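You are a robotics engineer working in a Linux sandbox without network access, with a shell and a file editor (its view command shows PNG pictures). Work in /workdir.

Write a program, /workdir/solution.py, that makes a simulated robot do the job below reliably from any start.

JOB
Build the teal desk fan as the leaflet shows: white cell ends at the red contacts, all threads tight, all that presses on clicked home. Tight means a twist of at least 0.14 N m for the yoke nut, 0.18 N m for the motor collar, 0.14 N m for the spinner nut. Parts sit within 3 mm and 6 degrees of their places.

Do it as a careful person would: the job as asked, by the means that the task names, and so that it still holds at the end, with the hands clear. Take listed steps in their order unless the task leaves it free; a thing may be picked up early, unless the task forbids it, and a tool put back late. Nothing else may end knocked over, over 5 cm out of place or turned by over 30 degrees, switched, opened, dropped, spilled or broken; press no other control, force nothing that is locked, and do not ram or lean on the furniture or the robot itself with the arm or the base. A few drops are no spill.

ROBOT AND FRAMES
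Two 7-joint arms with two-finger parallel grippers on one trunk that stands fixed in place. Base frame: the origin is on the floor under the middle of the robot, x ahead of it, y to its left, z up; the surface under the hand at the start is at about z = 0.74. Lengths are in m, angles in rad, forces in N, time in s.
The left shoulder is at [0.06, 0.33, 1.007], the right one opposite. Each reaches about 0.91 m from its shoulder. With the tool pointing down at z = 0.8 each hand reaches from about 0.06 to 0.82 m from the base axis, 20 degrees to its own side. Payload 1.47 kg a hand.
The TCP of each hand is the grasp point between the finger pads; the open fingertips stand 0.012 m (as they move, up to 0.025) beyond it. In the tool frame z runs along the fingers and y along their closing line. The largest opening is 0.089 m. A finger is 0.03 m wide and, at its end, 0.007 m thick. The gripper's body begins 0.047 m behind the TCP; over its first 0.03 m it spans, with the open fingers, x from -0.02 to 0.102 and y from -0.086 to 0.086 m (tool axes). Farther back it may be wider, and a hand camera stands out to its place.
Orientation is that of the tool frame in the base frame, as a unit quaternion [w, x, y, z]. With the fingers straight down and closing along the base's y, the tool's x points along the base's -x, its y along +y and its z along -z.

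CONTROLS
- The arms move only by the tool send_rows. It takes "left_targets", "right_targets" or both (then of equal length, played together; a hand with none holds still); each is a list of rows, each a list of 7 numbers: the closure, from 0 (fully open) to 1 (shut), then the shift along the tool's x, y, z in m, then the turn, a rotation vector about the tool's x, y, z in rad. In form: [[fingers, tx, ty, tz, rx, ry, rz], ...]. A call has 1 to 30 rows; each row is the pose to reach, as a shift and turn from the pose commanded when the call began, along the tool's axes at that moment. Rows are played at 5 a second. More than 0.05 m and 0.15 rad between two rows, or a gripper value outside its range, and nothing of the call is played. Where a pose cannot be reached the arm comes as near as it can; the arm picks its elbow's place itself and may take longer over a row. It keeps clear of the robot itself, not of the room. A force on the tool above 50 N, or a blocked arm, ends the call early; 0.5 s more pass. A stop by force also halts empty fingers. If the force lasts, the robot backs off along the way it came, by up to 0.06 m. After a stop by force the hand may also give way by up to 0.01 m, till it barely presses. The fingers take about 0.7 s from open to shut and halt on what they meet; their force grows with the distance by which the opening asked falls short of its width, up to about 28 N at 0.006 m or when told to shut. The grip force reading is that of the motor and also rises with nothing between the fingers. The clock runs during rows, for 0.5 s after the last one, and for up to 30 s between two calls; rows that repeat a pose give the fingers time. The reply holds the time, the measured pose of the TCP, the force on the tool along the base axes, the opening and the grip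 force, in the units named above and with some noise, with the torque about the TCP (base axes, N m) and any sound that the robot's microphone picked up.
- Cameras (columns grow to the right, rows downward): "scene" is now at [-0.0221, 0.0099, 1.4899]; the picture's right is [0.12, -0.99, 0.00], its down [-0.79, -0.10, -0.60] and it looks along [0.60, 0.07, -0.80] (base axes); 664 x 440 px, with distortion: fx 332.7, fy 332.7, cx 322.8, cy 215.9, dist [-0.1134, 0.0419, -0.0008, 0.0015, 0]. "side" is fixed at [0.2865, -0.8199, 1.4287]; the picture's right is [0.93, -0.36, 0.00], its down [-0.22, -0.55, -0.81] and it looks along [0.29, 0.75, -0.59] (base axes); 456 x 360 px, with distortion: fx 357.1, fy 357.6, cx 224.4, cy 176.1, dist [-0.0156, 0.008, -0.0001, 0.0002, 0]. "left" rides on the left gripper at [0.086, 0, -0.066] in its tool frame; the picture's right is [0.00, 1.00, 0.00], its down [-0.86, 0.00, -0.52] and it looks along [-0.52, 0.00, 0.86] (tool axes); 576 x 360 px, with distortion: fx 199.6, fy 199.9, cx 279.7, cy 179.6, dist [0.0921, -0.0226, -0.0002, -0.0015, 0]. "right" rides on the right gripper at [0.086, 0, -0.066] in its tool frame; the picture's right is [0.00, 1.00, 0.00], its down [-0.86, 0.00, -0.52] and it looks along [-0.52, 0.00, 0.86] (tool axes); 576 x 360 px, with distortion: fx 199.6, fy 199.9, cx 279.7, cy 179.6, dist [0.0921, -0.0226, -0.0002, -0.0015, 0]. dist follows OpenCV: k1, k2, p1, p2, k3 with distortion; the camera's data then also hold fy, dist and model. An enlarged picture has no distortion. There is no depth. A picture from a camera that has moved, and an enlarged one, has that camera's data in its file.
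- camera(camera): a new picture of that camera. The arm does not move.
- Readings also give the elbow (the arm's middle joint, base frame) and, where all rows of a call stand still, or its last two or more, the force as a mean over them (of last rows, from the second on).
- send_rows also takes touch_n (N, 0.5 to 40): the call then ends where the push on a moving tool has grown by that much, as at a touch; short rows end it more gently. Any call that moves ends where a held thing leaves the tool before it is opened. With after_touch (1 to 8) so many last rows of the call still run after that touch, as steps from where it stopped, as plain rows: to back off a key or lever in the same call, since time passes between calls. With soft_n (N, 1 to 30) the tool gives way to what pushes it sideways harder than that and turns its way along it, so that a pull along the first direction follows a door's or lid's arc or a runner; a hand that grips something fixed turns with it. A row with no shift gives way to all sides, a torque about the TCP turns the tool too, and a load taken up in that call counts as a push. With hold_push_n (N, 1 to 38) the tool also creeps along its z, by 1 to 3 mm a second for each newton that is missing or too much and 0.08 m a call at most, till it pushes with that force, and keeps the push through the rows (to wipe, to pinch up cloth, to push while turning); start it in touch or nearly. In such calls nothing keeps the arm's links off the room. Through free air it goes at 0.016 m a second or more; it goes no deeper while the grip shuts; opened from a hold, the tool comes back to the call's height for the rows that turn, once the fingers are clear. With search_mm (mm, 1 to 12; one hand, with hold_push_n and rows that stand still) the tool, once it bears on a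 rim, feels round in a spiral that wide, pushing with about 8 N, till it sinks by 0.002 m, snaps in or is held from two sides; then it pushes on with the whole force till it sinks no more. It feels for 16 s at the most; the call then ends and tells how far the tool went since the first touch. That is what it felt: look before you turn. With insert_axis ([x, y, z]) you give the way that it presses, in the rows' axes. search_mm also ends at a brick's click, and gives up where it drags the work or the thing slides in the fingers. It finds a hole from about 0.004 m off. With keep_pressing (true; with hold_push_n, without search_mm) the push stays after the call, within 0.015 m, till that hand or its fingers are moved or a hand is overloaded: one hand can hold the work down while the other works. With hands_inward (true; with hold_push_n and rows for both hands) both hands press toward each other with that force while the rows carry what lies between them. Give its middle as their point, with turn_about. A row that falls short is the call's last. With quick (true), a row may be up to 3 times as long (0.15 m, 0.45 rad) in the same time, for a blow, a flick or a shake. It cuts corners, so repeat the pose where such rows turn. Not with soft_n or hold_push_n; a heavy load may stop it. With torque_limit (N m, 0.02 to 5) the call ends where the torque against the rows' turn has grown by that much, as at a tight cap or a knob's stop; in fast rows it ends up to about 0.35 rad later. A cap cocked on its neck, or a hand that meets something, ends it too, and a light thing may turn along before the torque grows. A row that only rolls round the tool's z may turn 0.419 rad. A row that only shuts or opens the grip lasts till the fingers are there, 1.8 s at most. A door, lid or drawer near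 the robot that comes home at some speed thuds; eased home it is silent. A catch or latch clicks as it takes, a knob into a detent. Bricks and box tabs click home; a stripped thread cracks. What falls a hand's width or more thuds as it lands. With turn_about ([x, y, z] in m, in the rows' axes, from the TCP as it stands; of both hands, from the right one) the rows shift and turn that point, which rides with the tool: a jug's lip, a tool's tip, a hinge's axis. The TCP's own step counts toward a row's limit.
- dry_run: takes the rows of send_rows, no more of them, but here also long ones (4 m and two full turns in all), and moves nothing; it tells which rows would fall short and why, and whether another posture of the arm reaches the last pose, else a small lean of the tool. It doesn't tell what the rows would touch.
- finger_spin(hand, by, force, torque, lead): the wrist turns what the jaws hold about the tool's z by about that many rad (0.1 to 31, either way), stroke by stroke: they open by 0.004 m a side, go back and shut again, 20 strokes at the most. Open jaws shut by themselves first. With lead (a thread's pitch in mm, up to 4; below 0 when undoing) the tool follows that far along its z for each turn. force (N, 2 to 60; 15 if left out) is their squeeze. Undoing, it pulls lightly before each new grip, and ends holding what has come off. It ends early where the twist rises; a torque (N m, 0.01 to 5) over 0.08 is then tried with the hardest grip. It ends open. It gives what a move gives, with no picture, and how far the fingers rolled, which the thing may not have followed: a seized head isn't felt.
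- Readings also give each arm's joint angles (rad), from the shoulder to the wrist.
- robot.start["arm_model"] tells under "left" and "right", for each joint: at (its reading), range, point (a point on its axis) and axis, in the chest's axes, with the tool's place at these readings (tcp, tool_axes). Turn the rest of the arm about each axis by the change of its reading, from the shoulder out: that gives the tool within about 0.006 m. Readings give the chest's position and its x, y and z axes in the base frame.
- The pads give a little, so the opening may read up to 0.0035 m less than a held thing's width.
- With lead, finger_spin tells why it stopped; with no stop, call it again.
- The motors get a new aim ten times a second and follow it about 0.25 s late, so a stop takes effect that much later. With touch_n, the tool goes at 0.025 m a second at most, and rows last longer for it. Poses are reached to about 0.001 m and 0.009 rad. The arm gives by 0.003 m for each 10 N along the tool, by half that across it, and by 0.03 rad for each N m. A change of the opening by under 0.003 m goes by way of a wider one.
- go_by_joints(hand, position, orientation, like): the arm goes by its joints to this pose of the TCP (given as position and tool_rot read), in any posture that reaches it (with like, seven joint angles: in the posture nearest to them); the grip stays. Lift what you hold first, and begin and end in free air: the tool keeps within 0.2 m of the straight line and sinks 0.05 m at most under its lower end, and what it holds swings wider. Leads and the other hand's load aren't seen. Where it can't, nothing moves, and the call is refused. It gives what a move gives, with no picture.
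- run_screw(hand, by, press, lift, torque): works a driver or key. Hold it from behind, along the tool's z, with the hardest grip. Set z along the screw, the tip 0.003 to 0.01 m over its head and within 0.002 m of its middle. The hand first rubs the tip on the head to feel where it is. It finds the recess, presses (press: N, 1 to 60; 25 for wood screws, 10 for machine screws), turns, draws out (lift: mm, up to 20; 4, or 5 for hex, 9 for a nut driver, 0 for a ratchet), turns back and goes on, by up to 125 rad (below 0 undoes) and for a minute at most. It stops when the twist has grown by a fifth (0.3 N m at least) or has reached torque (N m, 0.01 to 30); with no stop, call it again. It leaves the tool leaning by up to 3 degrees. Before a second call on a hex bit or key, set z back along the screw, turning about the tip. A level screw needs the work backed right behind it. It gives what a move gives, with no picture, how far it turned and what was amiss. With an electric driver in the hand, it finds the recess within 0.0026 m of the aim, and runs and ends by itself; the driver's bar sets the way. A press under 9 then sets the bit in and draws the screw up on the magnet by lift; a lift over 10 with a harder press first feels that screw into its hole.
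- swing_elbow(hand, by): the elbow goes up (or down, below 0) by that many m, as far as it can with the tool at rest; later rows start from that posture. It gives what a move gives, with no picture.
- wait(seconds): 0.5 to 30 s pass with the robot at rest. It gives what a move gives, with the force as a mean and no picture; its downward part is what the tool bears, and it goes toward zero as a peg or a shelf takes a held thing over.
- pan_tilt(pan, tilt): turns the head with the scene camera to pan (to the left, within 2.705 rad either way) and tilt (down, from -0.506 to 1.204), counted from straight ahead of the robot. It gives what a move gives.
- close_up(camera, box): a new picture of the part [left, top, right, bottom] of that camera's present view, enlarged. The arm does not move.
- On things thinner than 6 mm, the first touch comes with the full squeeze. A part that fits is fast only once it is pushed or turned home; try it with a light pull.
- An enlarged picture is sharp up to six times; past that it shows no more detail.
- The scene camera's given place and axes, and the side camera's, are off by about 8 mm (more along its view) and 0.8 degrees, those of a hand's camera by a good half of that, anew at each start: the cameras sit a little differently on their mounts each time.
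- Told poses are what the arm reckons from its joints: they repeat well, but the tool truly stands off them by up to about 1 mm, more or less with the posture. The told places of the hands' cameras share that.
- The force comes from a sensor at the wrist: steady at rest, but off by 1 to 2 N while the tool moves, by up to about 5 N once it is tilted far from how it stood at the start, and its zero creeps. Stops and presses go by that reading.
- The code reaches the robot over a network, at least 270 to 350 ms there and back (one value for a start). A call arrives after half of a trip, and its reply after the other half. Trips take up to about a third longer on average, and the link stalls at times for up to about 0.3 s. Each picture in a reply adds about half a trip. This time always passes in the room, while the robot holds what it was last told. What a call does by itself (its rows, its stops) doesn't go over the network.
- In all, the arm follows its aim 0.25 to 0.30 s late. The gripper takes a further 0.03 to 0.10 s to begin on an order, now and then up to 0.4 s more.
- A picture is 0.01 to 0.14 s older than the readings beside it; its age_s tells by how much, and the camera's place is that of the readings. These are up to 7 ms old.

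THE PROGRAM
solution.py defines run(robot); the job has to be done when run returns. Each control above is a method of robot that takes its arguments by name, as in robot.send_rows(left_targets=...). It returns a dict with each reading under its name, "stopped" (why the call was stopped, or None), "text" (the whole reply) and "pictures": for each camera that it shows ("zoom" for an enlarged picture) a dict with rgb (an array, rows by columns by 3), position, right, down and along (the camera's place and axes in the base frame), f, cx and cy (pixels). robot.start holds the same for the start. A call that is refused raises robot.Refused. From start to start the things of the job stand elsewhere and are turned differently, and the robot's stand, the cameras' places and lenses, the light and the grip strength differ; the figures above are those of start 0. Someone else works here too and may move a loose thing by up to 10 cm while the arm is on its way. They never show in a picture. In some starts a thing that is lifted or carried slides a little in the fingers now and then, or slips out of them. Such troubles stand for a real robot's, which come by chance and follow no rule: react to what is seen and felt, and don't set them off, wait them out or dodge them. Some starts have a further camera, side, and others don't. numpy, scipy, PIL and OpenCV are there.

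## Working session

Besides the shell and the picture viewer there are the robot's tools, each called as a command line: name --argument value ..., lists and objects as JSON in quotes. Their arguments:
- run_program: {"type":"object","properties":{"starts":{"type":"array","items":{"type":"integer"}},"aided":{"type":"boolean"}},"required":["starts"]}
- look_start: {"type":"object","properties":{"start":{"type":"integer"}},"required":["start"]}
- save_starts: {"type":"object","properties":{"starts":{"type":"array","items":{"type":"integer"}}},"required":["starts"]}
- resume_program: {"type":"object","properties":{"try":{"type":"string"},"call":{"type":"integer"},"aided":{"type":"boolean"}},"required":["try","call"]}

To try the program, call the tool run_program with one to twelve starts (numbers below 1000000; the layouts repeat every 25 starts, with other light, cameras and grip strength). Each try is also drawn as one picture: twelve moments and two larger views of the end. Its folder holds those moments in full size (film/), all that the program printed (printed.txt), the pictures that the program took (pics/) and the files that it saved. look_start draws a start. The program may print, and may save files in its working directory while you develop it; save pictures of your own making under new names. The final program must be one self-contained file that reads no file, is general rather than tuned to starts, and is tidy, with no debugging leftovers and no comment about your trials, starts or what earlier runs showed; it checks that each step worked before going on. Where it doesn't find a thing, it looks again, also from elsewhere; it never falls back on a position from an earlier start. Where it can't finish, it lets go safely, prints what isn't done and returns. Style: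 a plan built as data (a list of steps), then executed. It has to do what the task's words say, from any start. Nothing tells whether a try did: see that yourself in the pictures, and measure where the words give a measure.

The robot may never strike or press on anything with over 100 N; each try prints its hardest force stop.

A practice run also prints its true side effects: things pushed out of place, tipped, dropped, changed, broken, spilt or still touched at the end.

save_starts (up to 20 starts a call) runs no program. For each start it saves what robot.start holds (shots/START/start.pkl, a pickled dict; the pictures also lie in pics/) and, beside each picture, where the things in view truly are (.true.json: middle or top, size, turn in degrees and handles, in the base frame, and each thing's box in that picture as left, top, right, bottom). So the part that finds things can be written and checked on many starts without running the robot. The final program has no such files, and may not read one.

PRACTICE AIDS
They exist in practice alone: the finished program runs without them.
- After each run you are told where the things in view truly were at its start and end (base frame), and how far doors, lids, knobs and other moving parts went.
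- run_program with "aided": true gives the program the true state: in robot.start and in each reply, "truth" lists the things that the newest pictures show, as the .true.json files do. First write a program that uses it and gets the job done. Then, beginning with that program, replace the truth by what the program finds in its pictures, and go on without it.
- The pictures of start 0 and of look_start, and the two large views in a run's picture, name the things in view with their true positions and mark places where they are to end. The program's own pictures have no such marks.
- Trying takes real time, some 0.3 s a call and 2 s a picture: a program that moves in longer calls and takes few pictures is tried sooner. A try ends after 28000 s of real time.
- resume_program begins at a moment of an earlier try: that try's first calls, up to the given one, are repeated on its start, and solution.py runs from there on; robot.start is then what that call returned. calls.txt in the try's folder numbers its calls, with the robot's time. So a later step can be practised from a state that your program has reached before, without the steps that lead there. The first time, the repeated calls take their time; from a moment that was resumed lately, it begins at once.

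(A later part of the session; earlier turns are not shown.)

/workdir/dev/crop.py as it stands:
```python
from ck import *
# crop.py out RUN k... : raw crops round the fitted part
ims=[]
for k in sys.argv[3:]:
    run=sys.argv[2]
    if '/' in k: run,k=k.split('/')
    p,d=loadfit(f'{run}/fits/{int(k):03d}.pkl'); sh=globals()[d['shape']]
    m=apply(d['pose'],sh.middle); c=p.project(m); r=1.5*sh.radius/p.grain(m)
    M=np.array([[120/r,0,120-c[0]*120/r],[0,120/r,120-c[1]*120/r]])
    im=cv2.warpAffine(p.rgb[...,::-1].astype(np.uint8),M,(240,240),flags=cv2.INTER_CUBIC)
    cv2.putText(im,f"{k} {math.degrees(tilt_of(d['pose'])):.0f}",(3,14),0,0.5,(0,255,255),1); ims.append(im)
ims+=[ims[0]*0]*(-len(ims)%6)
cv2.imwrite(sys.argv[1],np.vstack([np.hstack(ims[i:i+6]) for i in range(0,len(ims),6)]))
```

run_program --starts '[100,101,102,103,104,105,106,107,108,109,110,111]' --aided false

```text
start 100: the program ran to its end; ended at 1269 s after 735 calls; force stops 0; side effects: none; picture: runs/033_start100/film.png
truly, at the start (base frame, m): desk fan base middle [0.594, -0.018, 0.75], turned -94.0 degrees; steel weight middle [0.637, -0.136, 0.75], turned -124.0 degrees; steel weight middle [0.579, -0.302, 0.75], turned 80.0 degrees; fan yoke middle [0.866, -0.342, 0.795], turned -89.0 degrees; fan drum middle [0.697, 0.224, 0.766], turned 176.0 degrees; fan motor middle [0.71, -0.288, 0.767], turned -166.0 degrees; desk fan impeller middle [0.517, 0.428, 0.749], turned 20.0 degrees; fan cell middle [0.632, -0.239, 0.755], turned -171.0 degrees; fan cell middle [0.406, -0.198, 0.749], turned -156.0 degrees; dial board middle [0.432, -0.3, 0.758], turned -84.0 degrees; base shell middle [0.483, 0.201, 0.765], turned 8.0 degrees; control knob middle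 [0.517, -0.175, 0.747], turned 124.0 degrees; control knob middle [0.762, -0.014, 0.747], turned -97.0 degrees; yoke nut middle [0.706, -0.148, 0.748], turned 92.0 degrees; pivot clip middle [0.749, -0.223, 0.747], turned 104.0 degrees; pivot clip middle [0.745, -0.357, 0.747], turned 61.0 degrees
truly, at the end (base frame, m): desk fan base middle [0.412, 0.004, 0.75], turned -91.0 degrees; steel weight middle [0.427, 0.054, 0.754], turned -91.0 degrees; steel weight middle [0.425, -0.048, 0.754], turned 89.0 degrees; fan yoke middle [0.426, 0.004, 0.829], turned -92.0 degrees; fan drum middle [0.426, 0.004, 0.866], turned -92.0 degrees; fan motor middle [0.427, 0.005, 0.871], turned -92.0 degrees; desk fan impeller middle [0.427, 0.005, 0.88], turned 25.0 degrees; fan cell middle [0.442, 0.003, 0.757], turned -91.0 degrees; fan cell middle [0.408, 0.004, 0.758], turned -91.0 degrees; dial board middle [0.37, 0.005, 0.766], turned -91.0 degrees; base shell middle [0.412, 0.004, 0.772], turned -91.0 degrees; control knob middle [0.37, 0.027, 0.782], turned 107.0 degrees; control knob middle [0.37, -0.017, 0.782], turned -129.0 degrees; yoke nut middle [0.426, 0.004, 0.788], turned 132.0 degrees; pivot clip middle [0.428, 0.08, 0.887], turned -91.0 degrees; pivot clip middle [0.424, -0.072, 0.887], turned 89.0 degrees
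weight: the weight1 is not where it was seen
cell: the fingers did not get the cell2
cell: the fingers did not get the cell2
All steps are done.
calls 735 real 1870 cpu 72

start 101: the program ran to its end; ended at 1219 s after 671 calls; force stops 0; side effects: none; picture: runs/033_start101/film.png
truly, at the start (base frame, m): desk fan base middle [0.571, -0.009, 0.75], turned -94.0 degrees; steel weight middle [0.702, -0.409, 0.75], turned 174.0 degrees; steel weight middle [0.406, 0.037, 0.75], turned -132.0 degrees; fan yoke middle [0.773, -0.391, 0.795], turned -87.0 degrees; fan drum middle [0.738, 0.213, 0.766], turned 92.0 degrees; fan motor middle [0.566, 0.157, 0.767], turned 15.0 degrees; desk fan impeller middle [0.545, 0.393, 0.749], turned 138.0 degrees; fan cell middle [0.599, -0.235, 0.749], turned 102.0 degrees; fan cell middle [0.393, -0.166, 0.749], turned -138.0 degrees; dial board middle [0.414, -0.371, 0.758], turned 95.0 degrees; base shell middle [0.438, 0.185, 0.765], turned 109.0 degrees; control knob middle [0.696, -0.153, 0.747], turned -68.0 degrees; control knob middle [0.45, -0.285, 0.747], turned 176.0 degrees; yoke nut middle [0.694, -0.023, 0.748], turned -101.0 degrees; pivot clip middle [0.795, -0.28, 0.747], turned -3.0 degrees; pivot clip middle [0.537, -0.284, 0.747], turned -48.0 degrees
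truly, at the end (base frame, m): desk fan base middle [0.526, 0.004, 0.75], turned -92.0 degrees; steel weight middle [0.538, -0.048, 0.754], turned -91.0 degrees; steel weight middle [0.541, 0.054, 0.754], turned -92.0 degrees; fan yoke middle [0.54, 0.003, 0.829], turned -93.0 degrees; fan drum middle [0.54, 0.003, 0.866], turned 88.0 degrees; fan motor middle [0.54, 0.003, 0.871], turned -94.0 degrees; desk fan impeller middle [0.54, 0.003, 0.88], turned 168.0 degrees; fan cell middle [0.556, 0.003, 0.758], turned -91.0 degrees; fan cell middle [0.522, 0.004, 0.758], turned -91.0 degrees; dial board middle [0.484, 0.005, 0.766], turned 88.0 degrees; base shell middle [0.526, 0.004, 0.772], turned -92.0 degrees; control knob middle [0.483, -0.017, 0.782], turned -39.0 degrees; control knob middle [0.485, 0.027, 0.782], turned 174.0 degrees; yoke nut middle [0.54, 0.003, 0.788], turned -74.0 degrees; pivot clip middle [0.537, -0.073, 0.887], turned 87.0 degrees; pivot clip middle [0.544, 0.079, 0.887], turned 87.0 degrees
All steps are done.
calls 671 real 1826 cpu 72

start 102: the program ran to its end; ended at 1337 s after 757 calls; force stops 0; side effects: none; picture: runs/033_start102/film.png
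truly, at the start (base frame, m): desk fan base middle [0.476, 0.121, 0.75], turned 177.0 degrees; steel weight middle [0.904, -0.269, 0.75], turned -32.0 degrees; steel weight middle [0.815, -0.231, 0.75], turned 1.0 degrees; fan yoke middle [0.776, -0.274, 0.795], turned -90.0 degrees; fan drum middle [0.748, 0.27, 0.766], turned -89.0 degrees; fan motor middle [0.62, -0.197, 0.767], turned -104.0 degrees; desk fan impeller middle [0.506, 0.322, 0.749], turned 32.0 degrees; fan cell middle [0.601, -0.126, 0.749], turned -89.0 degrees; fan cell middle [0.518, -0.086, 0.755], turned -92.0 degrees; dial board middle [0.391, -0.004, 0.758], turned 13.0 degrees; base shell middle [0.712, 0.046, 0.765], turned -107.0 degrees; control knob middle [0.42, -0.074, 0.747], turned 136.0 degrees; control knob middle [0.547, -0.178, 0.747], turned -168.0 degrees; yoke nut middle [0.593, 0.057, 0.748], turned -106.0 degrees; pivot clip middle [0.516, 0.021, 0.747], turned 62.0 degrees; pivot clip middle [0.492, -0.313, 0.747], turned 8.0 degrees
truly, at the end (base frame, m): desk fan base middle [0.41, 0.033, 0.75], turned -91.0 degrees; steel weight middle [0.422, -0.019, 0.754], turned 89.0 degrees; steel weight middle [0.424, 0.084, 0.754], turned 89.0 degrees; fan yoke middle [0.424, 0.033, 0.829], turned -91.0 degrees; fan drum middle [0.424, 0.032, 0.866], turned -91.0 degrees; fan motor middle [0.424, 0.032, 0.871], turned -90.0 degrees; desk fan impeller middle [0.424, 0.032, 0.88], turned 26.0 degrees; fan cell middle [0.406, 0.033, 0.758], turned -91.0 degrees; fan cell middle [0.44, 0.032, 0.757], turned -91.0 degrees; dial board middle [0.368, 0.033, 0.766], turned 90.0 degrees; base shell middle [0.41, 0.033, 0.772], turned -91.0 degrees; control knob middle [0.368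, 0.055, 0.782], turned 45.0 degrees; control knob middle [0.368, 0.011, 0.782], turned 176.0 degrees; yoke nut middle [0.424, 0.032, 0.788], turned -18.0 degrees; pivot clip middle [0.422, -0.043, 0.887], turned 89.0 degrees; pivot clip middle [0.426, 0.109, 0.887], turned 88.0 degrees
All steps are done.
calls 757 real 1958 cpu 82

start 103: the program ran to its end; ended at 1376 s after 794 calls; force stops 0; side effects: none; picture: runs/033_start103/film.png
truly, at the start (base frame, m): desk fan base middle [0.597, -0.029, 0.75], turned -88.0 degrees; steel weight middle [0.668, -0.178, 0.75], turned -53.0 degrees; steel weight middle [0.399, -0.113, 0.75], turned -110.0 degrees; fan yoke middle [0.796, -0.363, 0.795], turned -91.0 degrees; fan drum middle [0.711, 0.195, 0.766], turned 77.0 degrees; fan motor middle [0.692, -0.331, 0.767], turned 160.0 degrees; desk fan impeller middle [0.429, 0.361, 0.749], turned -150.0 degrees; fan cell middle [0.477, -0.263, 0.749], turned -30.0 degrees; fan cell middle [0.591, -0.322, 0.749], turned -40.0 degrees; dial board middle [0.737, -0.506, 0.758], turned 66.0 degrees; base shell middle [0.478, 0.134, 0.765], turned -4.0 degrees; control knob middle [0.487, -0.073, 0.747], turned 128.0 degrees; control knob middle [0.702, -0.054, 0.747], turned -23.0 degrees; yoke nut middle [0.777, 0.043, 0.748], turned -147.0 degrees; pivot clip middle [0.548, -0.403, 0.747], turned 119.0 degrees; pivot clip middle [0.581, -0.506, 0.747], turned 158.0 degrees
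truly, at the end (base frame, m): desk fan base middle [0.349, 0.005, 0.75], turned -91.0 degrees; steel weight middle [0.361, -0.047, 0.754], turned 88.0 degrees; steel weight middle [0.364, 0.056, 0.754], turned -92.0 degrees; fan yoke middle [0.363, 0.005, 0.829], turned -92.0 degrees; fan drum middle [0.363, 0.005, 0.866], turned 88.0 degrees; fan motor middle [0.363, 0.005, 0.871], turned 88.0 degrees; desk fan impeller middle [0.363, 0.005, 0.88], turned 170.0 degrees; fan cell middle [0.345, 0.005, 0.757], turned -91.0 degrees; fan cell middle [0.379, 0.004, 0.758], turned -91.0 degrees; dial board middle [0.307, 0.006, 0.766], turned -92.0 degrees; base shell middle [0.349, 0.005, 0.772], turned -91.0 degrees; control knob middle [0.307, 0.028, 0.782], turned 98.0 degrees; control knob middle [0.306, -0.016, 0.782], turned -55.0 degrees; yoke nut middle [0.363, 0.005, 0.788], turned -77.0 degrees; pivot clip middle [0.365, 0.081, 0.887], turned -92.0 degrees; pivot clip middle [0.361, -0.071, 0.887], turned -92.0 degrees
cell: the cell1 has slipped out of the fingers
cell: the cell2 has slipped out of the fingers
impeller: the impeller is no longer under the hand as it seemed to be
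impeller: the impeller is not where it was seen
All steps are done.
calls 794 real 2015 cpu 80

start 104: the program ran to its end; ended at 1287 s after 745 calls; force stops 0; side effects: none; picture: runs/033_start104/film.png
truly, at the start (base frame, m): desk fan base middle [0.595, -0.009, 0.75], turned -92.0 degrees; steel weight middle [0.609, -0.129, 0.75], turned 27.0 degrees; steel weight middle [0.587, -0.251, 0.75], turned -102.0 degrees; fan yoke middle [0.754, -0.367, 0.795], turned -96.0 degrees; fan drum middle [0.687, 0.174, 0.766], turned -77.0 degrees; fan motor middle [0.704, -0.048, 0.767], turned 76.0 degrees; desk fan impeller middle [0.423, 0.392, 0.749], turned 50.0 degrees; fan cell middle [0.55, -0.181, 0.755], turned -90.0 degrees; fan cell middle [0.405, -0.114, 0.749], turned 90.0 degrees; dial board middle [0.63, -0.452, 0.758], turned 165.0 degrees; base shell middle [0.378, 0.138, 0.765], turned 88.0 degrees; control knob middle [0.766, -0.2, 0.747], turned 136.0 degrees; control knob middle [0.634, -0.302, 0.747], turned 172.0 degrees; yoke nut middle [0.335, -0.163, 0.748], turned 136.0 degrees; pivot clip middle [0.496, -0.329, 0.747], turned -119.0 degrees; pivot clip middle [0.358, -0.305, 0.747], turned 2.0 degrees
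truly, at the end (base frame, m): desk fan base middle [0.531, 0.003, 0.75], turned -91.0 degrees; steel weight middle [0.547, 0.054, 0.754], turned 89.0 degrees; steel weight middle [0.544, -0.048, 0.754], turned -91.0 degrees; fan yoke middle [0.546, 0.003, 0.829], turned -92.0 degrees; fan drum middle [0.546, 0.003, 0.866], turned -92.0 degrees; fan motor middle [0.546, 0.002, 0.871], turned 88.0 degrees; desk fan impeller middle [0.545, 0.002, 0.88], turned 25.0 degrees; fan cell middle [0.561, 0.002, 0.758], turned -92.0 degrees; fan cell middle [0.527, 0.003, 0.758], turned -91.0 degrees; dial board middle [0.489, 0.004, 0.766], turned 88.0 degrees; base shell middle [0.531, 0.003, 0.772], turned -91.0 degrees; control knob middle [0.49, 0.026, 0.782], turned 89.0 degrees; control knob middle [0.489, -0.018, 0.782], turned 15.0 degrees; yoke nut middle [0.545, 0.002, 0.788], turned 162.0 degrees; pivot clip middle [0.544, -0.073, 0.887], turned -91.0 degrees; pivot clip middle [0.548, 0.079, 0.887], turned 88.0 degrees
knob: the knob2 is not where it was seen
knob: the knob2 has slipped out of the fingers
All steps are done.
calls 745 real 1896 cpu 81

start 105: the program ran to its end; ended at 1290 s after 715 calls; force stops 0; side effects: none; picture: runs/033_start105/film.png
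truly, at the start (base frame, m): desk fan base middle [0.618, -0.059, 0.75], turned -2.0 degrees; steel weight middle [0.619, -0.203, 0.75], turned 90.0 degrees; steel weight middle [0.575, -0.291, 0.75], turned 102.0 degrees; fan yoke middle [0.739, -0.403, 0.795], turned -76.0 degrees; fan drum middle [0.676, 0.119, 0.766], turned 93.0 degrees; fan motor middle [0.628, -0.336, 0.767], turned 58.0 degrees; desk fan impeller middle [0.585, 0.342, 0.749], turned -28.0 degrees; fan cell middle [0.541, -0.201, 0.755], turned -95.0 degrees; fan cell middle [0.379, -0.205, 0.749], turned 56.0 degrees; dial board middle [0.405, -0.335, 0.758], turned 46.0 degrees; base shell middle [0.466, 0.058, 0.765], turned 90.0 degrees; control knob middle [0.782, -0.144, 0.747], turned -5.0 degrees; control knob middle [0.435, -0.161, 0.747], turned 45.0 degrees; yoke nut middle [0.393, -0.437, 0.748], turned -154.0 degrees; pivot clip middle [0.905, -0.342, 0.747], turned -54.0 degrees; pivot clip middle [0.468, -0.048, 0.747], turned -68.0 degrees
truly, at the end (base frame, m): desk fan base middle [0.381, 0.043, 0.75], turned -92.0 degrees; steel weight middle [0.397, 0.093, 0.754], turned 88.0 degrees; steel weight middle [0.394, -0.009, 0.754], turned -92.0 degrees; fan yoke middle [0.395, 0.043, 0.829], turned -92.0 degrees; fan drum middle [0.395, 0.043, 0.866], turned 88.0 degrees; fan motor middle [0.395, 0.043, 0.871], turned 87.0 degrees; desk fan impeller middle [0.396, 0.044, 0.88], turned -47.0 degrees; fan cell middle [0.411, 0.042, 0.757], turned -92.0 degrees; fan cell middle [0.377, 0.043, 0.758], turned -91.0 degrees; dial board middle [0.339, 0.044, 0.766], turned 89.0 degrees; base shell middle [0.381, 0.043, 0.772], turned -92.0 degrees; control knob middle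 [0.339, 0.022, 0.782], turned -7.0 degrees; control knob middle [0.339, 0.066, 0.782], turned 14.0 degrees; yoke nut middle [0.395, 0.043, 0.788], turned -81.0 degrees; pivot clip middle [0.398, 0.119, 0.887], turned -92.0 degrees; pivot clip middle [0.392, -0.033, 0.887], turned -93.0 degrees
All steps are done.
calls 715 real 1891 cpu 74

start 106: the program ran to its end; ended at 639 s after 329 calls; force stops 0; side effects: none; picture: runs/033_start106/film.png
truly, at the start (base frame, m): desk fan base middle [0.594, 0.073, 0.75], turned -160.0 degrees; steel weight middle [0.732, -0.099, 0.75], turned -4.0 degrees; steel weight middle [0.626, -0.214, 0.75], turned 59.0 degrees; fan yoke middle [0.709, -0.305, 0.795], turned -90.0 degrees; fan drum middle [0.725, 0.289, 0.766], turned -75.0 degrees; fan motor middle [0.552, -0.074, 0.767], turned -158.0 degrees; desk fan impeller middle [0.491, 0.41, 0.749], turned 107.0 degrees; fan cell middle [0.653, -0.148, 0.749], turned 6.0 degrees; fan cell middle [0.422, -0.008, 0.755], turned -70.0 degrees; dial board middle [0.514, -0.351, 0.758], turned -41.0 degrees; base shell middle [0.519, 0.255, 0.765], turned 4.0 degrees; control knob middle [0.467, -0.232, 0.747], turned 98.0 degrees; control knob middle [0.408, 0.127, 0.747], turned -102.0 degrees; yoke nut middle [0.633, -0.071, 0.748], turned 151.0 degrees; pivot clip middle [0.545, -0.265, 0.747], turned -144.0 degrees; pivot clip middle [0.408, -0.298, 0.747], turned 98.0 degrees
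truly, at the end (base frame, m): desk fan base middle [0.306, 0.0, 0.75], turned -91.0 degrees; steel weight middle [0.623, -0.655, 0.746], turned -70.0 degrees; steel weight middle [0.32, 0.052, 0.754], turned 89.0 degrees; fan yoke middle [0.709, -0.305, 0.795], turned -90.0 degrees; fan drum middle [0.708, 0.351, 0.766], turned -73.0 degrees; fan motor middle [0.552, -0.074, 0.767], turned -158.0 degrees; desk fan impeller middle [0.491, 0.41, 0.749], turned 107.0 degrees; fan cell middle [0.653, -0.148, 0.749], turned 6.0 degrees; fan cell middle [0.422, -0.008, 0.755], turned -70.0 degrees; dial board middle [0.514, -0.351, 0.758], turned -41.0 degrees; base shell middle [0.519, 0.255, 0.765], turned 4.0 degrees; control knob middle [0.467, -0.232, 0.747], turned 98.0 degrees; control knob middle [0.408, 0.127, 0.747], turned -102.0 degrees; yoke nut middle [0.633, -0.071, 0.748], turned 151.0 degrees; pivot clip middle [0.545, -0.265, 0.747], turned -144.0 degrees; pivot clip middle [0.408, -0.298, 0.747], turned 98.0 degrees
base: the base has slipped out of the fingers
weight: the weight1 has slipped out of the fingers
weight: the weight1 is no longer under the hand as it seemed to be
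weight: the weight1 is no longer under the hand as it seemed to be
weight: the weight1 is no longer under the hand as it seemed to be
weight: the weight1 has slipped out of the fingers
weight: the weight1 is no longer under the hand as it seemed to be
weight: the weight1 is not where it was seen
weight: the weight1 does not lie as it seemed to
weight: the weight1 does not lie as it seemed to
weight: the weight1 does not lie as it seemed to
weight: the weight1 does not lie as it seemed to
Not done: weight, cell, cell, dial board, shell, knob, knob, yoke, yoke nut, drum, clip, clip, motor, motor collar, impeller, spinner nut, yoke square on the shell, grille, cap.
calls 329 real 841 cpu 124

start 107: the program ran to its end; ended at 1270 s after 704 calls; force stops 0; side effects: none; picture: runs/033_start107/film.png
truly, at the start (base frame, m): desk fan base middle [0.6, -0.01, 0.75], turned -90.0 degrees; steel weight middle [0.404, 0.012, 0.75], turned 79.0 degrees; steel weight middle [0.836, -0.326, 0.75], turned -132.0 degrees; fan yoke middle [0.759, -0.341, 0.795], turned -93.0 degrees; fan drum middle [0.748, 0.143, 0.766], turned -89.0 degrees; fan motor middle [0.511, -0.289, 0.767], turned -60.0 degrees; desk fan impeller middle [0.401, 0.33, 0.749], turned -22.0 degrees; fan cell middle [0.616, -0.126, 0.749], turned -141.0 degrees; fan cell middle [0.623, -0.283, 0.749], turned -87.0 degrees; dial board middle [0.481, -0.065, 0.758], turned -89.0 degrees; base shell middle [0.6, 0.171, 0.765], turned 88.0 degrees; control knob middle [0.707, -0.067, 0.747], turned 46.0 degrees; control knob middle [0.453, 0.131, 0.747], turned 13.0 degrees; yoke nut middle [0.4, -0.347, 0.748], turned 115.0 degrees; pivot clip middle [0.763, -0.069, 0.747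], turned -69.0 degrees; pivot clip middle [0.613, -0.208, 0.747], turned -10.0 degrees
truly, at the end (base frame, m): desk fan base middle [0.382, -0.012, 0.75], turned -92.0 degrees; steel weight middle [0.398, 0.039, 0.754], turned 89.0 degrees; steel weight middle [0.394, -0.063, 0.754], turned 88.0 degrees; fan yoke middle [0.396, -0.012, 0.829], turned -92.0 degrees; fan drum middle [0.396, -0.012, 0.866], turned -92.0 degrees; fan motor middle [0.395, -0.012, 0.871], turned -92.0 degrees; desk fan impeller middle [0.395, -0.011, 0.88], turned -47.0 degrees; fan cell middle [0.378, -0.012, 0.757], turned -91.0 degrees; fan cell middle [0.412, -0.013, 0.758], turned -92.0 degrees; dial board middle [0.34, -0.011, 0.766], turned -92.0 degrees; base shell middle [0.382, -0.012, 0.772], turned -92.0 degrees; control knob middle [0.339, -0.033, 0.782], turned 30.0 degrees; control knob middle [0.34, 0.011, 0.782], turned 42.0 degrees; yoke nut middle [0.396, -0.012, 0.788], turned 168.0 degrees; pivot clip middle [0.394, -0.088, 0.887], turned 88.0 degrees; pivot clip middle [0.399, 0.064, 0.887], turned 88.0 degrees
base: the weight2 is not where it was seen
All steps are done.
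calls 704 real 1897 cpu 77

start 108: the program ran to its end; ended at 1562 s after 908 calls; force stops 0; side effects: none; picture: runs/033_start108/film.png
truly, at the start (base frame, m): desk fan base middle [0.729, -0.232, 0.75], turned 100.0 degrees; steel weight middle [0.674, -0.532, 0.75], turned -89.0 degrees; steel weight middle [0.57, -0.573, 0.75], turned 9.0 degrees; fan yoke middle [0.785, -0.432, 0.795], turned -89.0 degrees; fan drum middle [0.793, 0.058, 0.766], turned -91.0 degrees; fan motor middle [0.507, -0.192, 0.767], turned 172.0 degrees; desk fan impeller middle [0.405, 0.237, 0.749], turned 137.0 degrees; fan cell middle [0.652, -0.41, 0.749], turned 140.0 degrees; fan cell middle [0.523, -0.326, 0.749], turned -81.0 degrees; dial board middle [0.904, -0.429, 0.758], turned 122.0 degrees; base shell middle [0.564, -0.047, 0.765], turned -156.0 degrees; control knob middle [0.733, -0.394, 0.747], turned 159.0 degrees; control knob middle [0.698, -0.041, 0.747], turned -86.0 degrees; yoke nut middle [0.674, -0.478, 0.748], turned 179.0 degrees; pivot clip middle [0.522, -0.26, 0.747], turned -152.0 degrees; pivot clip middle [0.571, -0.481, 0.747], turned -159.0 degrees
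truly, at the end (base frame, m): desk fan base middle [0.421, 0.097, 0.75], turned -91.0 degrees; steel weight middle [0.436, 0.147, 0.754], turned 89.0 degrees; steel weight middle [0.434, 0.045, 0.754], turned -92.0 degrees; fan yoke middle [0.435, 0.097, 0.829], turned -91.0 degrees; fan drum middle [0.434, 0.097, 0.866], turned -91.0 degrees; fan motor middle [0.435, 0.097, 0.871], turned 87.0 degrees; desk fan impeller middle [0.434, 0.097, 0.88], turned 25.0 degrees; fan cell middle [0.417, 0.097, 0.758], turned -92.0 degrees; fan cell middle [0.451, 0.096, 0.757], turned -92.0 degrees; dial board middle [0.379, 0.098, 0.766], turned 88.0 degrees; base shell middle [0.421, 0.097, 0.772], turned -91.0 degrees; control knob middle [0.378, 0.076, 0.782], turned -35.0 degrees; control knob middle [0.38, 0.12, 0.782], turned -117.0 degrees; yoke nut middle [0.435, 0.096, 0.788], turned -125.0 degrees; pivot clip middle [0.433, 0.021, 0.887], turned -91.0 degrees; pivot clip middle [0.436, 0.173, 0.887], turned -92.0 degrees
base: the base is no longer under the hand as it seemed to be
weight: the weight2 has slipped out of the fingers
cell: the cell1 has slipped out of the fingers
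knob: the knob1 does not go home
All steps are done.
calls 908 real 2281 cpu 91

start 109: the program ran to its end; ended at 1236 s after 674 calls; force stops 0; side effects: none; picture: runs/033_start109/film.png
truly, at the start (base frame, m): desk fan base middle [0.618, -0.023, 0.75], turned -124.0 degrees; steel weight middle [0.649, -0.17, 0.75], turned 37.0 degrees; steel weight middle [0.347, -0.371, 0.75], turned 33.0 degrees; fan yoke middle [0.754, -0.377, 0.795], turned -87.0 degrees; fan drum middle [0.732, 0.217, 0.766], turned -99.0 degrees; fan motor middle [0.359, -0.115, 0.767], turned 38.0 degrees; desk fan impeller middle [0.483, 0.346, 0.749], turned -1.0 degrees; fan cell middle [0.452, -0.046, 0.749], turned -89.0 degrees; fan cell middle [0.531, -0.228, 0.755], turned -68.0 degrees; dial board middle [0.368, -0.211, 0.758], turned -69.0 degrees; base shell middle [0.552, 0.168, 0.765], turned -79.0 degrees; control knob middle [0.594, -0.279, 0.747], turned -7.0 degrees; control knob middle [0.797, -0.032, 0.747], turned 137.0 degrees; yoke nut middle [0.688, -0.348, 0.748], turned 68.0 degrees; pivot clip middle [0.847, -0.382, 0.747], turned -11.0 degrees; pivot clip middle [0.656, -0.267, 0.747], turned 69.0 degrees
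truly, at the end (base frame, m): desk fan base middle [0.398, 0.092, 0.75], turned -91.0 degrees; steel weight middle [0.412, 0.041, 0.754], turned 89.0 degrees; steel weight middle [0.413, 0.143, 0.754], turned 89.0 degrees; fan yoke middle [0.412, 0.092, 0.829], turned -91.0 degrees; fan drum middle [0.412, 0.093, 0.866], turned -91.0 degrees; fan motor middle [0.412, 0.092, 0.871], turned 88.0 degrees; desk fan impeller middle [0.411, 0.092, 0.88], turned 25.0 degrees; fan cell middle [0.394, 0.092, 0.758], turned -90.0 degrees; fan cell middle [0.428, 0.092, 0.758], turned -90.0 degrees; dial board middle [0.356, 0.093, 0.766], turned -91.0 degrees; base shell middle [0.398, 0.092, 0.772], turned -91.0 degrees; control knob middle [0.357, 0.115, 0.782], turned -8.0 degrees; control knob middle [0.356, 0.071, 0.782], turned -149.0 degrees; yoke nut middle [0.412, 0.092, 0.788], turned 110.0 degrees; pivot clip middle [0.414, 0.168, 0.887], turned 89.0 degrees; pivot clip middle [0.41, 0.016, 0.887], turned 88.0 degrees
All steps are done.
calls 674 real 1804 cpu 75

start 110: the program ran to its end; ended at 1510 s after 872 calls; force stops 0; side effects: none; picture: runs/033_start110/film.png
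truly, at the start (base frame, m): desk fan base middle [0.6, -0.01, 0.75], turned -90.0 degrees; steel weight middle [0.756, -0.058, 0.75], turned 114.0 degrees; steel weight middle [0.661, -0.192, 0.75], turned -115.0 degrees; fan yoke middle [0.814, -0.373, 0.795], turned -114.0 degrees; fan drum middle [0.748, 0.161, 0.766], turned -93.0 degrees; fan motor middle [0.545, -0.313, 0.767], turned -166.0 degrees; desk fan impeller middle [0.523, 0.383, 0.749], turned 60.0 degrees; fan cell middle [0.556, -0.186, 0.755], turned -94.0 degrees; fan cell middle [0.418, -0.049, 0.749], turned -154.0 degrees; dial board middle [0.59, -0.444, 0.758], turned 43.0 degrees; base shell middle [0.531, 0.164, 0.765], turned -91.0 degrees; control knob middle [0.494, -0.072, 0.747], turned -113.0 degrees; control knob middle [0.347, -0.273, 0.747], turned -56.0 degrees; yoke nut middle [0.77, 0.002, 0.748], turned 38.0 degrees; pivot clip middle [0.642, -0.378, 0.747], turned -141.0 degrees; pivot clip middle [0.672, -0.121, 0.747], turned -97.0 degrees
truly, at the end (base frame, m): desk fan base middle [0.382, 0.082, 0.75], turned -93.0 degrees; steel weight middle [0.394, 0.031, 0.754], turned 87.0 degrees; steel weight middle [0.398, 0.133, 0.754], turned -93.0 degrees; fan yoke middle [0.395, 0.082, 0.829], turned -93.0 degrees; fan drum middle [0.396, 0.082, 0.866], turned 87.0 degrees; fan motor middle [0.395, 0.082, 0.871], turned -94.0 degrees; desk fan impeller middle [0.395, 0.082, 0.88], turned 23.0 degrees; fan cell middle [0.412, 0.081, 0.758], turned -93.0 degrees; fan cell middle [0.378, 0.083, 0.758], turned -93.0 degrees; dial board middle [0.34, 0.084, 0.766], turned 87.0 degrees; base shell middle [0.382, 0.082, 0.772], turned -93.0 degrees; control knob middle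 [0.339, 0.062, 0.782], turned -176.0 degrees; control knob middle [0.341, 0.106, 0.782], turned -74.0 degrees; yoke nut middle [0.396, 0.082, 0.788], turned 153.0 degrees; pivot clip middle [0.392, 0.006, 0.887], turned -93.0 degrees; pivot clip middle [0.399, 0.158, 0.887], turned -93.0 degrees
yoke: the yoke does not go home
yoke: the yoke does not go home
All steps are done.
calls 872 real 2197 cpu 85

start 111: the program ran to its end; ended at 1614 s after 944 calls; force stops 0; side effects: none; picture: runs/033_start111/film.png
truly, at the start (base frame, m): desk fan base middle [0.588, 0.1, 0.75], turned -90.0 degrees; steel weight middle [0.449, -0.232, 0.75], turned -144.0 degrees; steel weight middle [0.719, -0.006, 0.75], turned 39.0 degrees; fan yoke middle [0.738, -0.272, 0.795], turned -62.0 degrees; fan drum middle [0.672, 0.263, 0.766], turned 173.0 degrees; fan motor middle [0.732, -0.138, 0.767], turned 131.0 degrees; desk fan impeller middle [0.47, 0.457, 0.749], turned 157.0 degrees; fan cell middle [0.613, -0.12, 0.749], turned 76.0 degrees; fan cell middle [0.597, -0.019, 0.749], turned -51.0 degrees; dial board middle [0.39, -0.092, 0.758], turned -34.0 degrees; base shell middle [0.407, 0.163, 0.765], turned 70.0 degrees; control knob middle [0.539, 0.215, 0.747], turned 179.0 degrees; control knob middle [0.626, -0.204, 0.747], turned 32.0 degrees; yoke nut middle [0.694, 0.147, 0.748], turned 165.0 degrees; pivot clip middle [0.522, -0.235, 0.747], turned -61.0 degrees; pivot clip middle [0.618, -0.31, 0.747], turned 74.0 degrees
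truly, at the end (base frame, m): desk fan base middle [0.411, -0.016, 0.75], turned -92.0 degrees; steel weight middle [0.427, 0.034, 0.754], turned -92.0 degrees; steel weight middle [0.424, -0.068, 0.754], turned -91.0 degrees; fan yoke middle [0.425, -0.017, 0.829], turned -91.0 degrees; fan drum middle [0.425, -0.018, 0.866], turned 89.0 degrees; fan motor middle [0.425, -0.018, 0.871], turned 86.0 degrees; desk fan impeller middle [0.425, -0.018, 0.88], turned 169.0 degrees; fan cell middle [0.407, -0.016, 0.757], turned -92.0 degrees; fan cell middle [0.441, -0.017, 0.758], turned -91.0 degrees; dial board middle [0.369, -0.015, 0.766], turned -91.0 degrees; base shell middle [0.411, -0.016, 0.772], turned -91.0 degrees; control knob middle [0.37, 0.007, 0.782], turned -170.0 degrees; control knob middle [0.369, -0.037, 0.782], turned 76.0 degrees; yoke nut middle [0.425, -0.017, 0.788], turned -90.0 degrees; pivot clip middle [0.423, -0.093, 0.887], turned 88.0 degrees; pivot clip middle [0.427, 0.059, 0.887], turned 89.0 degrees
weight: the weight2 is no longer under the hand as it seemed to be
weight: the weight2 is not where it was seen
yoke nut: the nut has slipped out of the fingers
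impeller: the impeller has slipped out of the fingers
cap: the cap does not go home
All steps are done.
calls 944 real 2388 cpu 111
```

```bash
cd /workdir/runs; awk '/STEP 2/{f=1} f' 033_start106/log.txt | grep -vE "spot (cell|knob|clip|nut|motor|board|yoke|drum|shell|imp|cap|coll|spin|gril)|press|SWUNG \[" | cut -c1-170 | head -120
```

```text
[45 107s] === STEP 2 weight 
[47 111s] CHANGES 0.46 [(463, 335, 24, 10, 157.0), (331, 287, 7, 7, 36.0), (342, 208, 8, 9, 55.5), (233, 173, 8, 7, 42.0), (520, 162, 21, 19, 168.0), (519, 156, 13, 14, 9
[49 115s] spot weight1 0.97 #23
[51 118s] last look weight1 0.76 1.00 [ 0.3  -0.11  0.    0.    0.   -0.73] #26
[53 122s] shut weight1 63.90 64.00 [-0.6  0.3  0.1] None 
[55 126s] TROUBLE the weight1 has slipped out of the fingers  
[58 130s] CHANGES 0.46 [(465, 416, 9, 9, 63.5), (331, 287, 7, 7, 36.0), (234, 173, 7, 7, 36.0), (525, 172, 9, 10, 69.0), (252, 172, 7, 7, 36.0), (324, 170, 40, 27, 730.0)
[62 136s] VIEWS weight1 [ 0.7  -0.08  0.77] 0.11 #28
[62 136s] spot weight2 0.20 #33
[62 136s] on mat weight1 0.99 0.97 [ 0.71 -0.05  0.75] 1.57 #34
[62 136s] spot weight1 0.96 #35
[64 142s] spot weight2 0.88 #36
[66 145s] last look weight2 0.48 1.00 [-0.16  0.    0.    0.    0.   -4.17] #38
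[68 149s] shut weight2 12.10 12.00 [-0.5 -0.1  0.2] None 
[73 156s] held weight2 SUNK 0.52 0.68 0.77 [ 1.    0.1   4.17  0.26 -0.6   1.22] #39
[75 160s] set down [-0.02 -0.36 -4.59] [-0.5  0.1  0.2] 
[81 171s] spot weight2 0.98 #40
[83 174s] last look weight2 0.77 1.00 [-0.4   0.13  0.    0.    0.   -0.74] #41
[85 178s] shut weight2 63.90 64.00 [-0.8  0.2  0.4] None 
[90 185s] held weight2 firm 0.95 0.95 0.96 [ 0.21  0.31 -0.38 -0.03  2.59  1.11] #42
[91 185s] locate base 0.72 0.66 [ 0.41  1.06  0.    0.    0.   -2.44] 0.78 #43
[93 190s] lower [ 0.04 -0.07  2.38] [-0.6  0.4 -1.1] [] None 
[98 196s] height 0.38 
[102 200s] locate weight2 0.90 0.88 [ 0.26 -0.39  0.    0.    0.   -1.22] 1.47 #44
[102 200s] after weight2 [ -52.06   14.39    4.      0.      0.   3140.38] [] 
[102 200s] CHECKPOINT 3 call 102 real 335 
[102 200s] === STEP 3 weight 
[104 203s] CHANGES 0.46 [(465, 415, 11, 11, 96.0), (598, 379, 66, 39, 612.5), (462, 334, 25, 12, 183.0), (337, 311, 7, 7, 36.0), (321, 311, 8, 7, 42.0), (307, 310, 12, 8,
[106 206s] spot weight1 0.90 #45
[106 206s] spot weight1 0.90 #46
[108 210s] last look weight1 0.71 1.00 [-0.05 -0.11  0.    0.    0.    0.22] #47
[108 210s] spot weight1 0.94 #48
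[110 214s] shut weight1 63.90 64.00 [-1.   0.   0.3] None 
[115 220s] held weight1 firm 0.84 0.87 0.96 [-0.23  0.26 -0.64 -0.15  1.23  2.2 ] #49
[117 224s] set down [-0.05 -0.37  0.7 ] [-0.5  0.1 -0.1] 
[123 233s] spot weight1 1.00 #50
[123 233s] spot weight1 0.99 #51
[125 237s] last look weight1 0.82 1.00 [-0.22 -0.27  0.    0.    0.    1.35] #52
[125 237s] spot weight1 0.96 #53
[126 239s] TROUBLE the weight1 is no longer under the hand as it seemed to be  
[129 245s] CHANGES 0.46 [(615, 421, 18, 20, 288.0), (450, 390, 8, 8, 48.5), (597, 379, 67, 40, 731.0), (585, 358, 7, 7, 36.0), (571, 345, 8, 7, 42.0), (561, 339, 9, 8, 55
[131 248s] spot weight1 0.98 #54
[131 248s] spot weight1 0.97 #55
[133 251s] last look weight1 0.65 1.00 [-0.34 -0.21  0.    0.    0.   -2.57] #57
[133 251s] spot weight1 0.92 #58
[135 255s] shut weight1 63.90 64.00 [-0.5 -0.3  0.3] None 
[138 259s] held weight1 firm 0.80 0.91 0.96 [-0.56  0.31 -0.47 -0.48 -7.16  7.21] #59
[140 263s] set down [ 0.44 -0.17  0.66] [-0.6 -0.2  0.3] 
[146 273s] spot weight1 0.92 #60
[146 273s] spot weight1 0.92 #61
[150 284s] spot weight1 0.97 #62
[150 284s] spot weight1 0.97 #63
[154 293s] spot weight1 0.98 #64
[154 293s] spot weight1 0.98 #65
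[158 304s] spot weight1 0.96 #66
[158 304s] spot weight1 0.96 #67
[160 307s] last look weight1 0.66 1.00 [-0.36 -0.1   0.    0.    0.    0.61] #68
[160 307s] spot weight1 0.91 #69
[161 309s] TROUBLE the weight1 is no longer under the hand as it seemed to be  
[163 313s] CHANGES 0.47 [(615, 421, 10, 20, 153.0), (465, 415, 11, 11, 94.5), (597, 379, 67, 40, 716.5), (561, 339, 9, 8, 55.5), (550, 336, 8, 7, 42.0), (534, 334, 14, 8,
[165 317s] spot weight1 0.94 #70
[165 317s] spot weight1 0.94 #71
[167 320s] last look weight1 0.87 1.00 [ 0.15 -0.13  0.    0.    0.   -2.13] #73
[167 320s] spot weight1 0.98 #74
[168 322s] TROUBLE the weight1 is no longer under the hand as it seemed to be  
[170 326s] CHANGES 0.46 [(616, 429, 8, 11, 69.5), (184, 398, 9, 10, 70.0), (598, 379, 66, 39, 609.5), (509, 334, 7, 8, 42.0), (467, 334, 17, 10, 129.5), (523, 179, 9, 8, 
[172 331s] spot weight1 0.99 #75
[172 331s] spot weight1 0.99 #76
[175 339s] spot weight1 0.89 #77
[175 339s] spot weight1 0.89 #78
[177 342s] last look weight1 0.80 1.00 [-0.07  1.14  0.    0.    0.   -8.91] #79
[177 342s] spot weight1 0.90 #80
[179 346s] shut weight1 63.90 64.00 [-0.4  0.1  0.4] None 
[182 349s] REFUSED [-0.4   0.68 -0.01  1.42  0.49  1.4   0.82] [-0.62  0.46  0.    2.2  -1.41 -0.63  0.67] it found no way there; nothing moved 
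[184 352s] REFUSED [-0.5   0.57 -0.02  1.81 -0.44  0.38  0.73] [-0.62  0.46  0.    2.2  -1.41 -0.63  0.67] it found no way there; nothing moved 
[185 354s] TROUBLE the weight1 has slipped out of the fingers  
[188 360s] CHANGES 0.47 [(492, 432, 8, 8, 48.5), (613, 420, 17, 21, 244.0), (185, 398, 8, 9, 55.0), (592, 373, 72, 47, 810.0), (555, 337, 16, 11, 111.0), (533, 334, 20, 9
[192 365s] VIEWS weight1 [ 0.59 -0.43  0.78] 0.10 #82
[196 370s] VIEWS weight1 [ 0.7  -0.08  0.77] 0.11 #85
[196 370s] on mat weight1 0.23 0.27 [ 0.67 -0.01  0.75] 0.00 #90
[196 370s] on mat weight1 0.21 0.23 [ 0.69 -0.01  0.75] 0.00 #91
[196 370s] on mat weight1 0.21 0.19 [ 0.69 -0.01  0.75] 0.00 #92
[196 370s] on things weight1 0.55 0.58 1.00 [ 0.66 -0.14  0.78] 1.01 #93
[200 382s] VIEWS weight1 [ 0.59 -0.43  0.78] 0.10 #94
[200 382s] on things weight1 0.64 0.65 1.00 [ 0.54 -0.37  0.79] 1.67 #97
[204 391s] VIEWS weight1 [ 0.7  -0.08  0.77] 0.11 #98
[204 391s] on mat weight1 0.31 0.19 [ 0.65 -0.02  0.75] 0.00 #103
[204 391s] on mat weight1 0.31 0.21 [ 0.65 -0.03  0.75] 0.00 #104
[204 391s] on mat weight1 0.27 0.23 [ 0.65 -0.04  0.75] 0.00 #105
[204 391s] on things weight1 0.59 0.36 1.00 [ 0.76 -0.16  0.77] 1.58 #106
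[208 403s] VIEWS weight1 [ 0.59 -0.43  0.78] 0.10 #107
[208 403s] on things weight1 0.72 0.57 1.00 [ 0.53 -0.38  0.8 ] 1.83 #108
[212 413s] VIEWS weight1 [ 0.7  -0.08  0.77] 0.11 #109
[212 413s] on mat weight1 0.33 0.32 [ 0.72 -0.06  0.75] 0.00 #114
[212 413s] on mat weight1 0.31 0.24 [ 0.73 -0.05  0.75] 0.00 #115
[212 413s] on mat weight1 0.30 0.21 [ 0.73 -0.06  0.75] 0.00 #116
[212 413s] on things weight1 0.44 0.45 0.92 [ 0.68 -0.14  0.78] 1.38 #117
[219 420s] candidate weight1 0.61 [0.82 0.17 0.75] 0.00 
[223 430s] VIEWS weight1 [0.82 0.17 0.75] 0.06 #118
[223 430s] on mat weight1 0.70 0.68 [0.84 0.2  0.75] 0.00 #120
[223 430s] spot weight1 0.66 #121
[225 434s] leaflet  0.70 [ 0.07 -0.03  0.    0.    0.   -0.56] #122
[229 443s] last look drum 0.80 0.87 [ 0.38 -0.22  0.    0.    0.   -0.73] #124
[231 448s] shut drum 36.70 38.00 [-0.4 -0.1  0.5] None 
[234 452s] held drum firm 0.86 0.86 0.87 0.87 [-0.15  0.58 -0.75  1.77 -5.52 -0.66] #125
[234 452s] spokes 0.74 -0.18 
[236 457s] set down [0.14 0.22 1.05] [-0.1 -0.1  0.3] 
[241 464s] spot weight1 0.59 #126
[241 464s] spot weight1 0.58 #127
[243 468s] last look weight1 0.25 1.00 [ -0.2   -0.75   0.     0.     0.   -15.56] #128
[243 468s] spot weight1 0.68 #129
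[244 470s] TROUBLE the weight1 is no longer under the hand as it seemed to be  
[246 473s] CHANGES 0.52 [(492, 432, 8, 8, 48.0), (613, 420, 18, 21, 257.0), (465, 415, 11, 12, 107.0), (450, 386, 8, 12, 77.0), (592, 373, 72, 47, 814.5), (585, 358, 7, 7
[248 478s] spot weight1 0.29 #130
[248 478s] spot weight1 0.31 #131
[248 478s] TROUBLE the weight1 is not where it was seen  
[250 484s] CHANGES 0.46 [(172, 339, 9, 9, 62.5), (503, 334, 7, 7, 36.0), (314, 311, 7, 7, 36.0), (314, 267, 7, 7, 36.0), (435, 213, 9, 9, 62.5), (180, 163, 9, 10, 69.5), 
[254 490s] VIEWS weight1 [ 0.7  -0.08  0.77] 0.11 #133
[254 490s] on mat weight1 0.24 0.29 [ 0.69 -0.01  0.75] 0.00 #138
[254 490s] on mat weight1 0.18 0.17 [ 0.68 -0.01  0.75] 0.00 #139
```

```bash
cd /workdir/dev; python crop.py /tmp/m.png 033_start106 47 49 50 52 53 54 57 59 60 62 68 69 73 74 77 79 80 120; ls ../runs/033_start106/fits | grep -i changes
```

```text
016_changes.jpg
027_changes.jpg
081_changes.jpg
132_changes.jpg
159_changes.jpg
177_changes.jpg
195_changes.jpg
```

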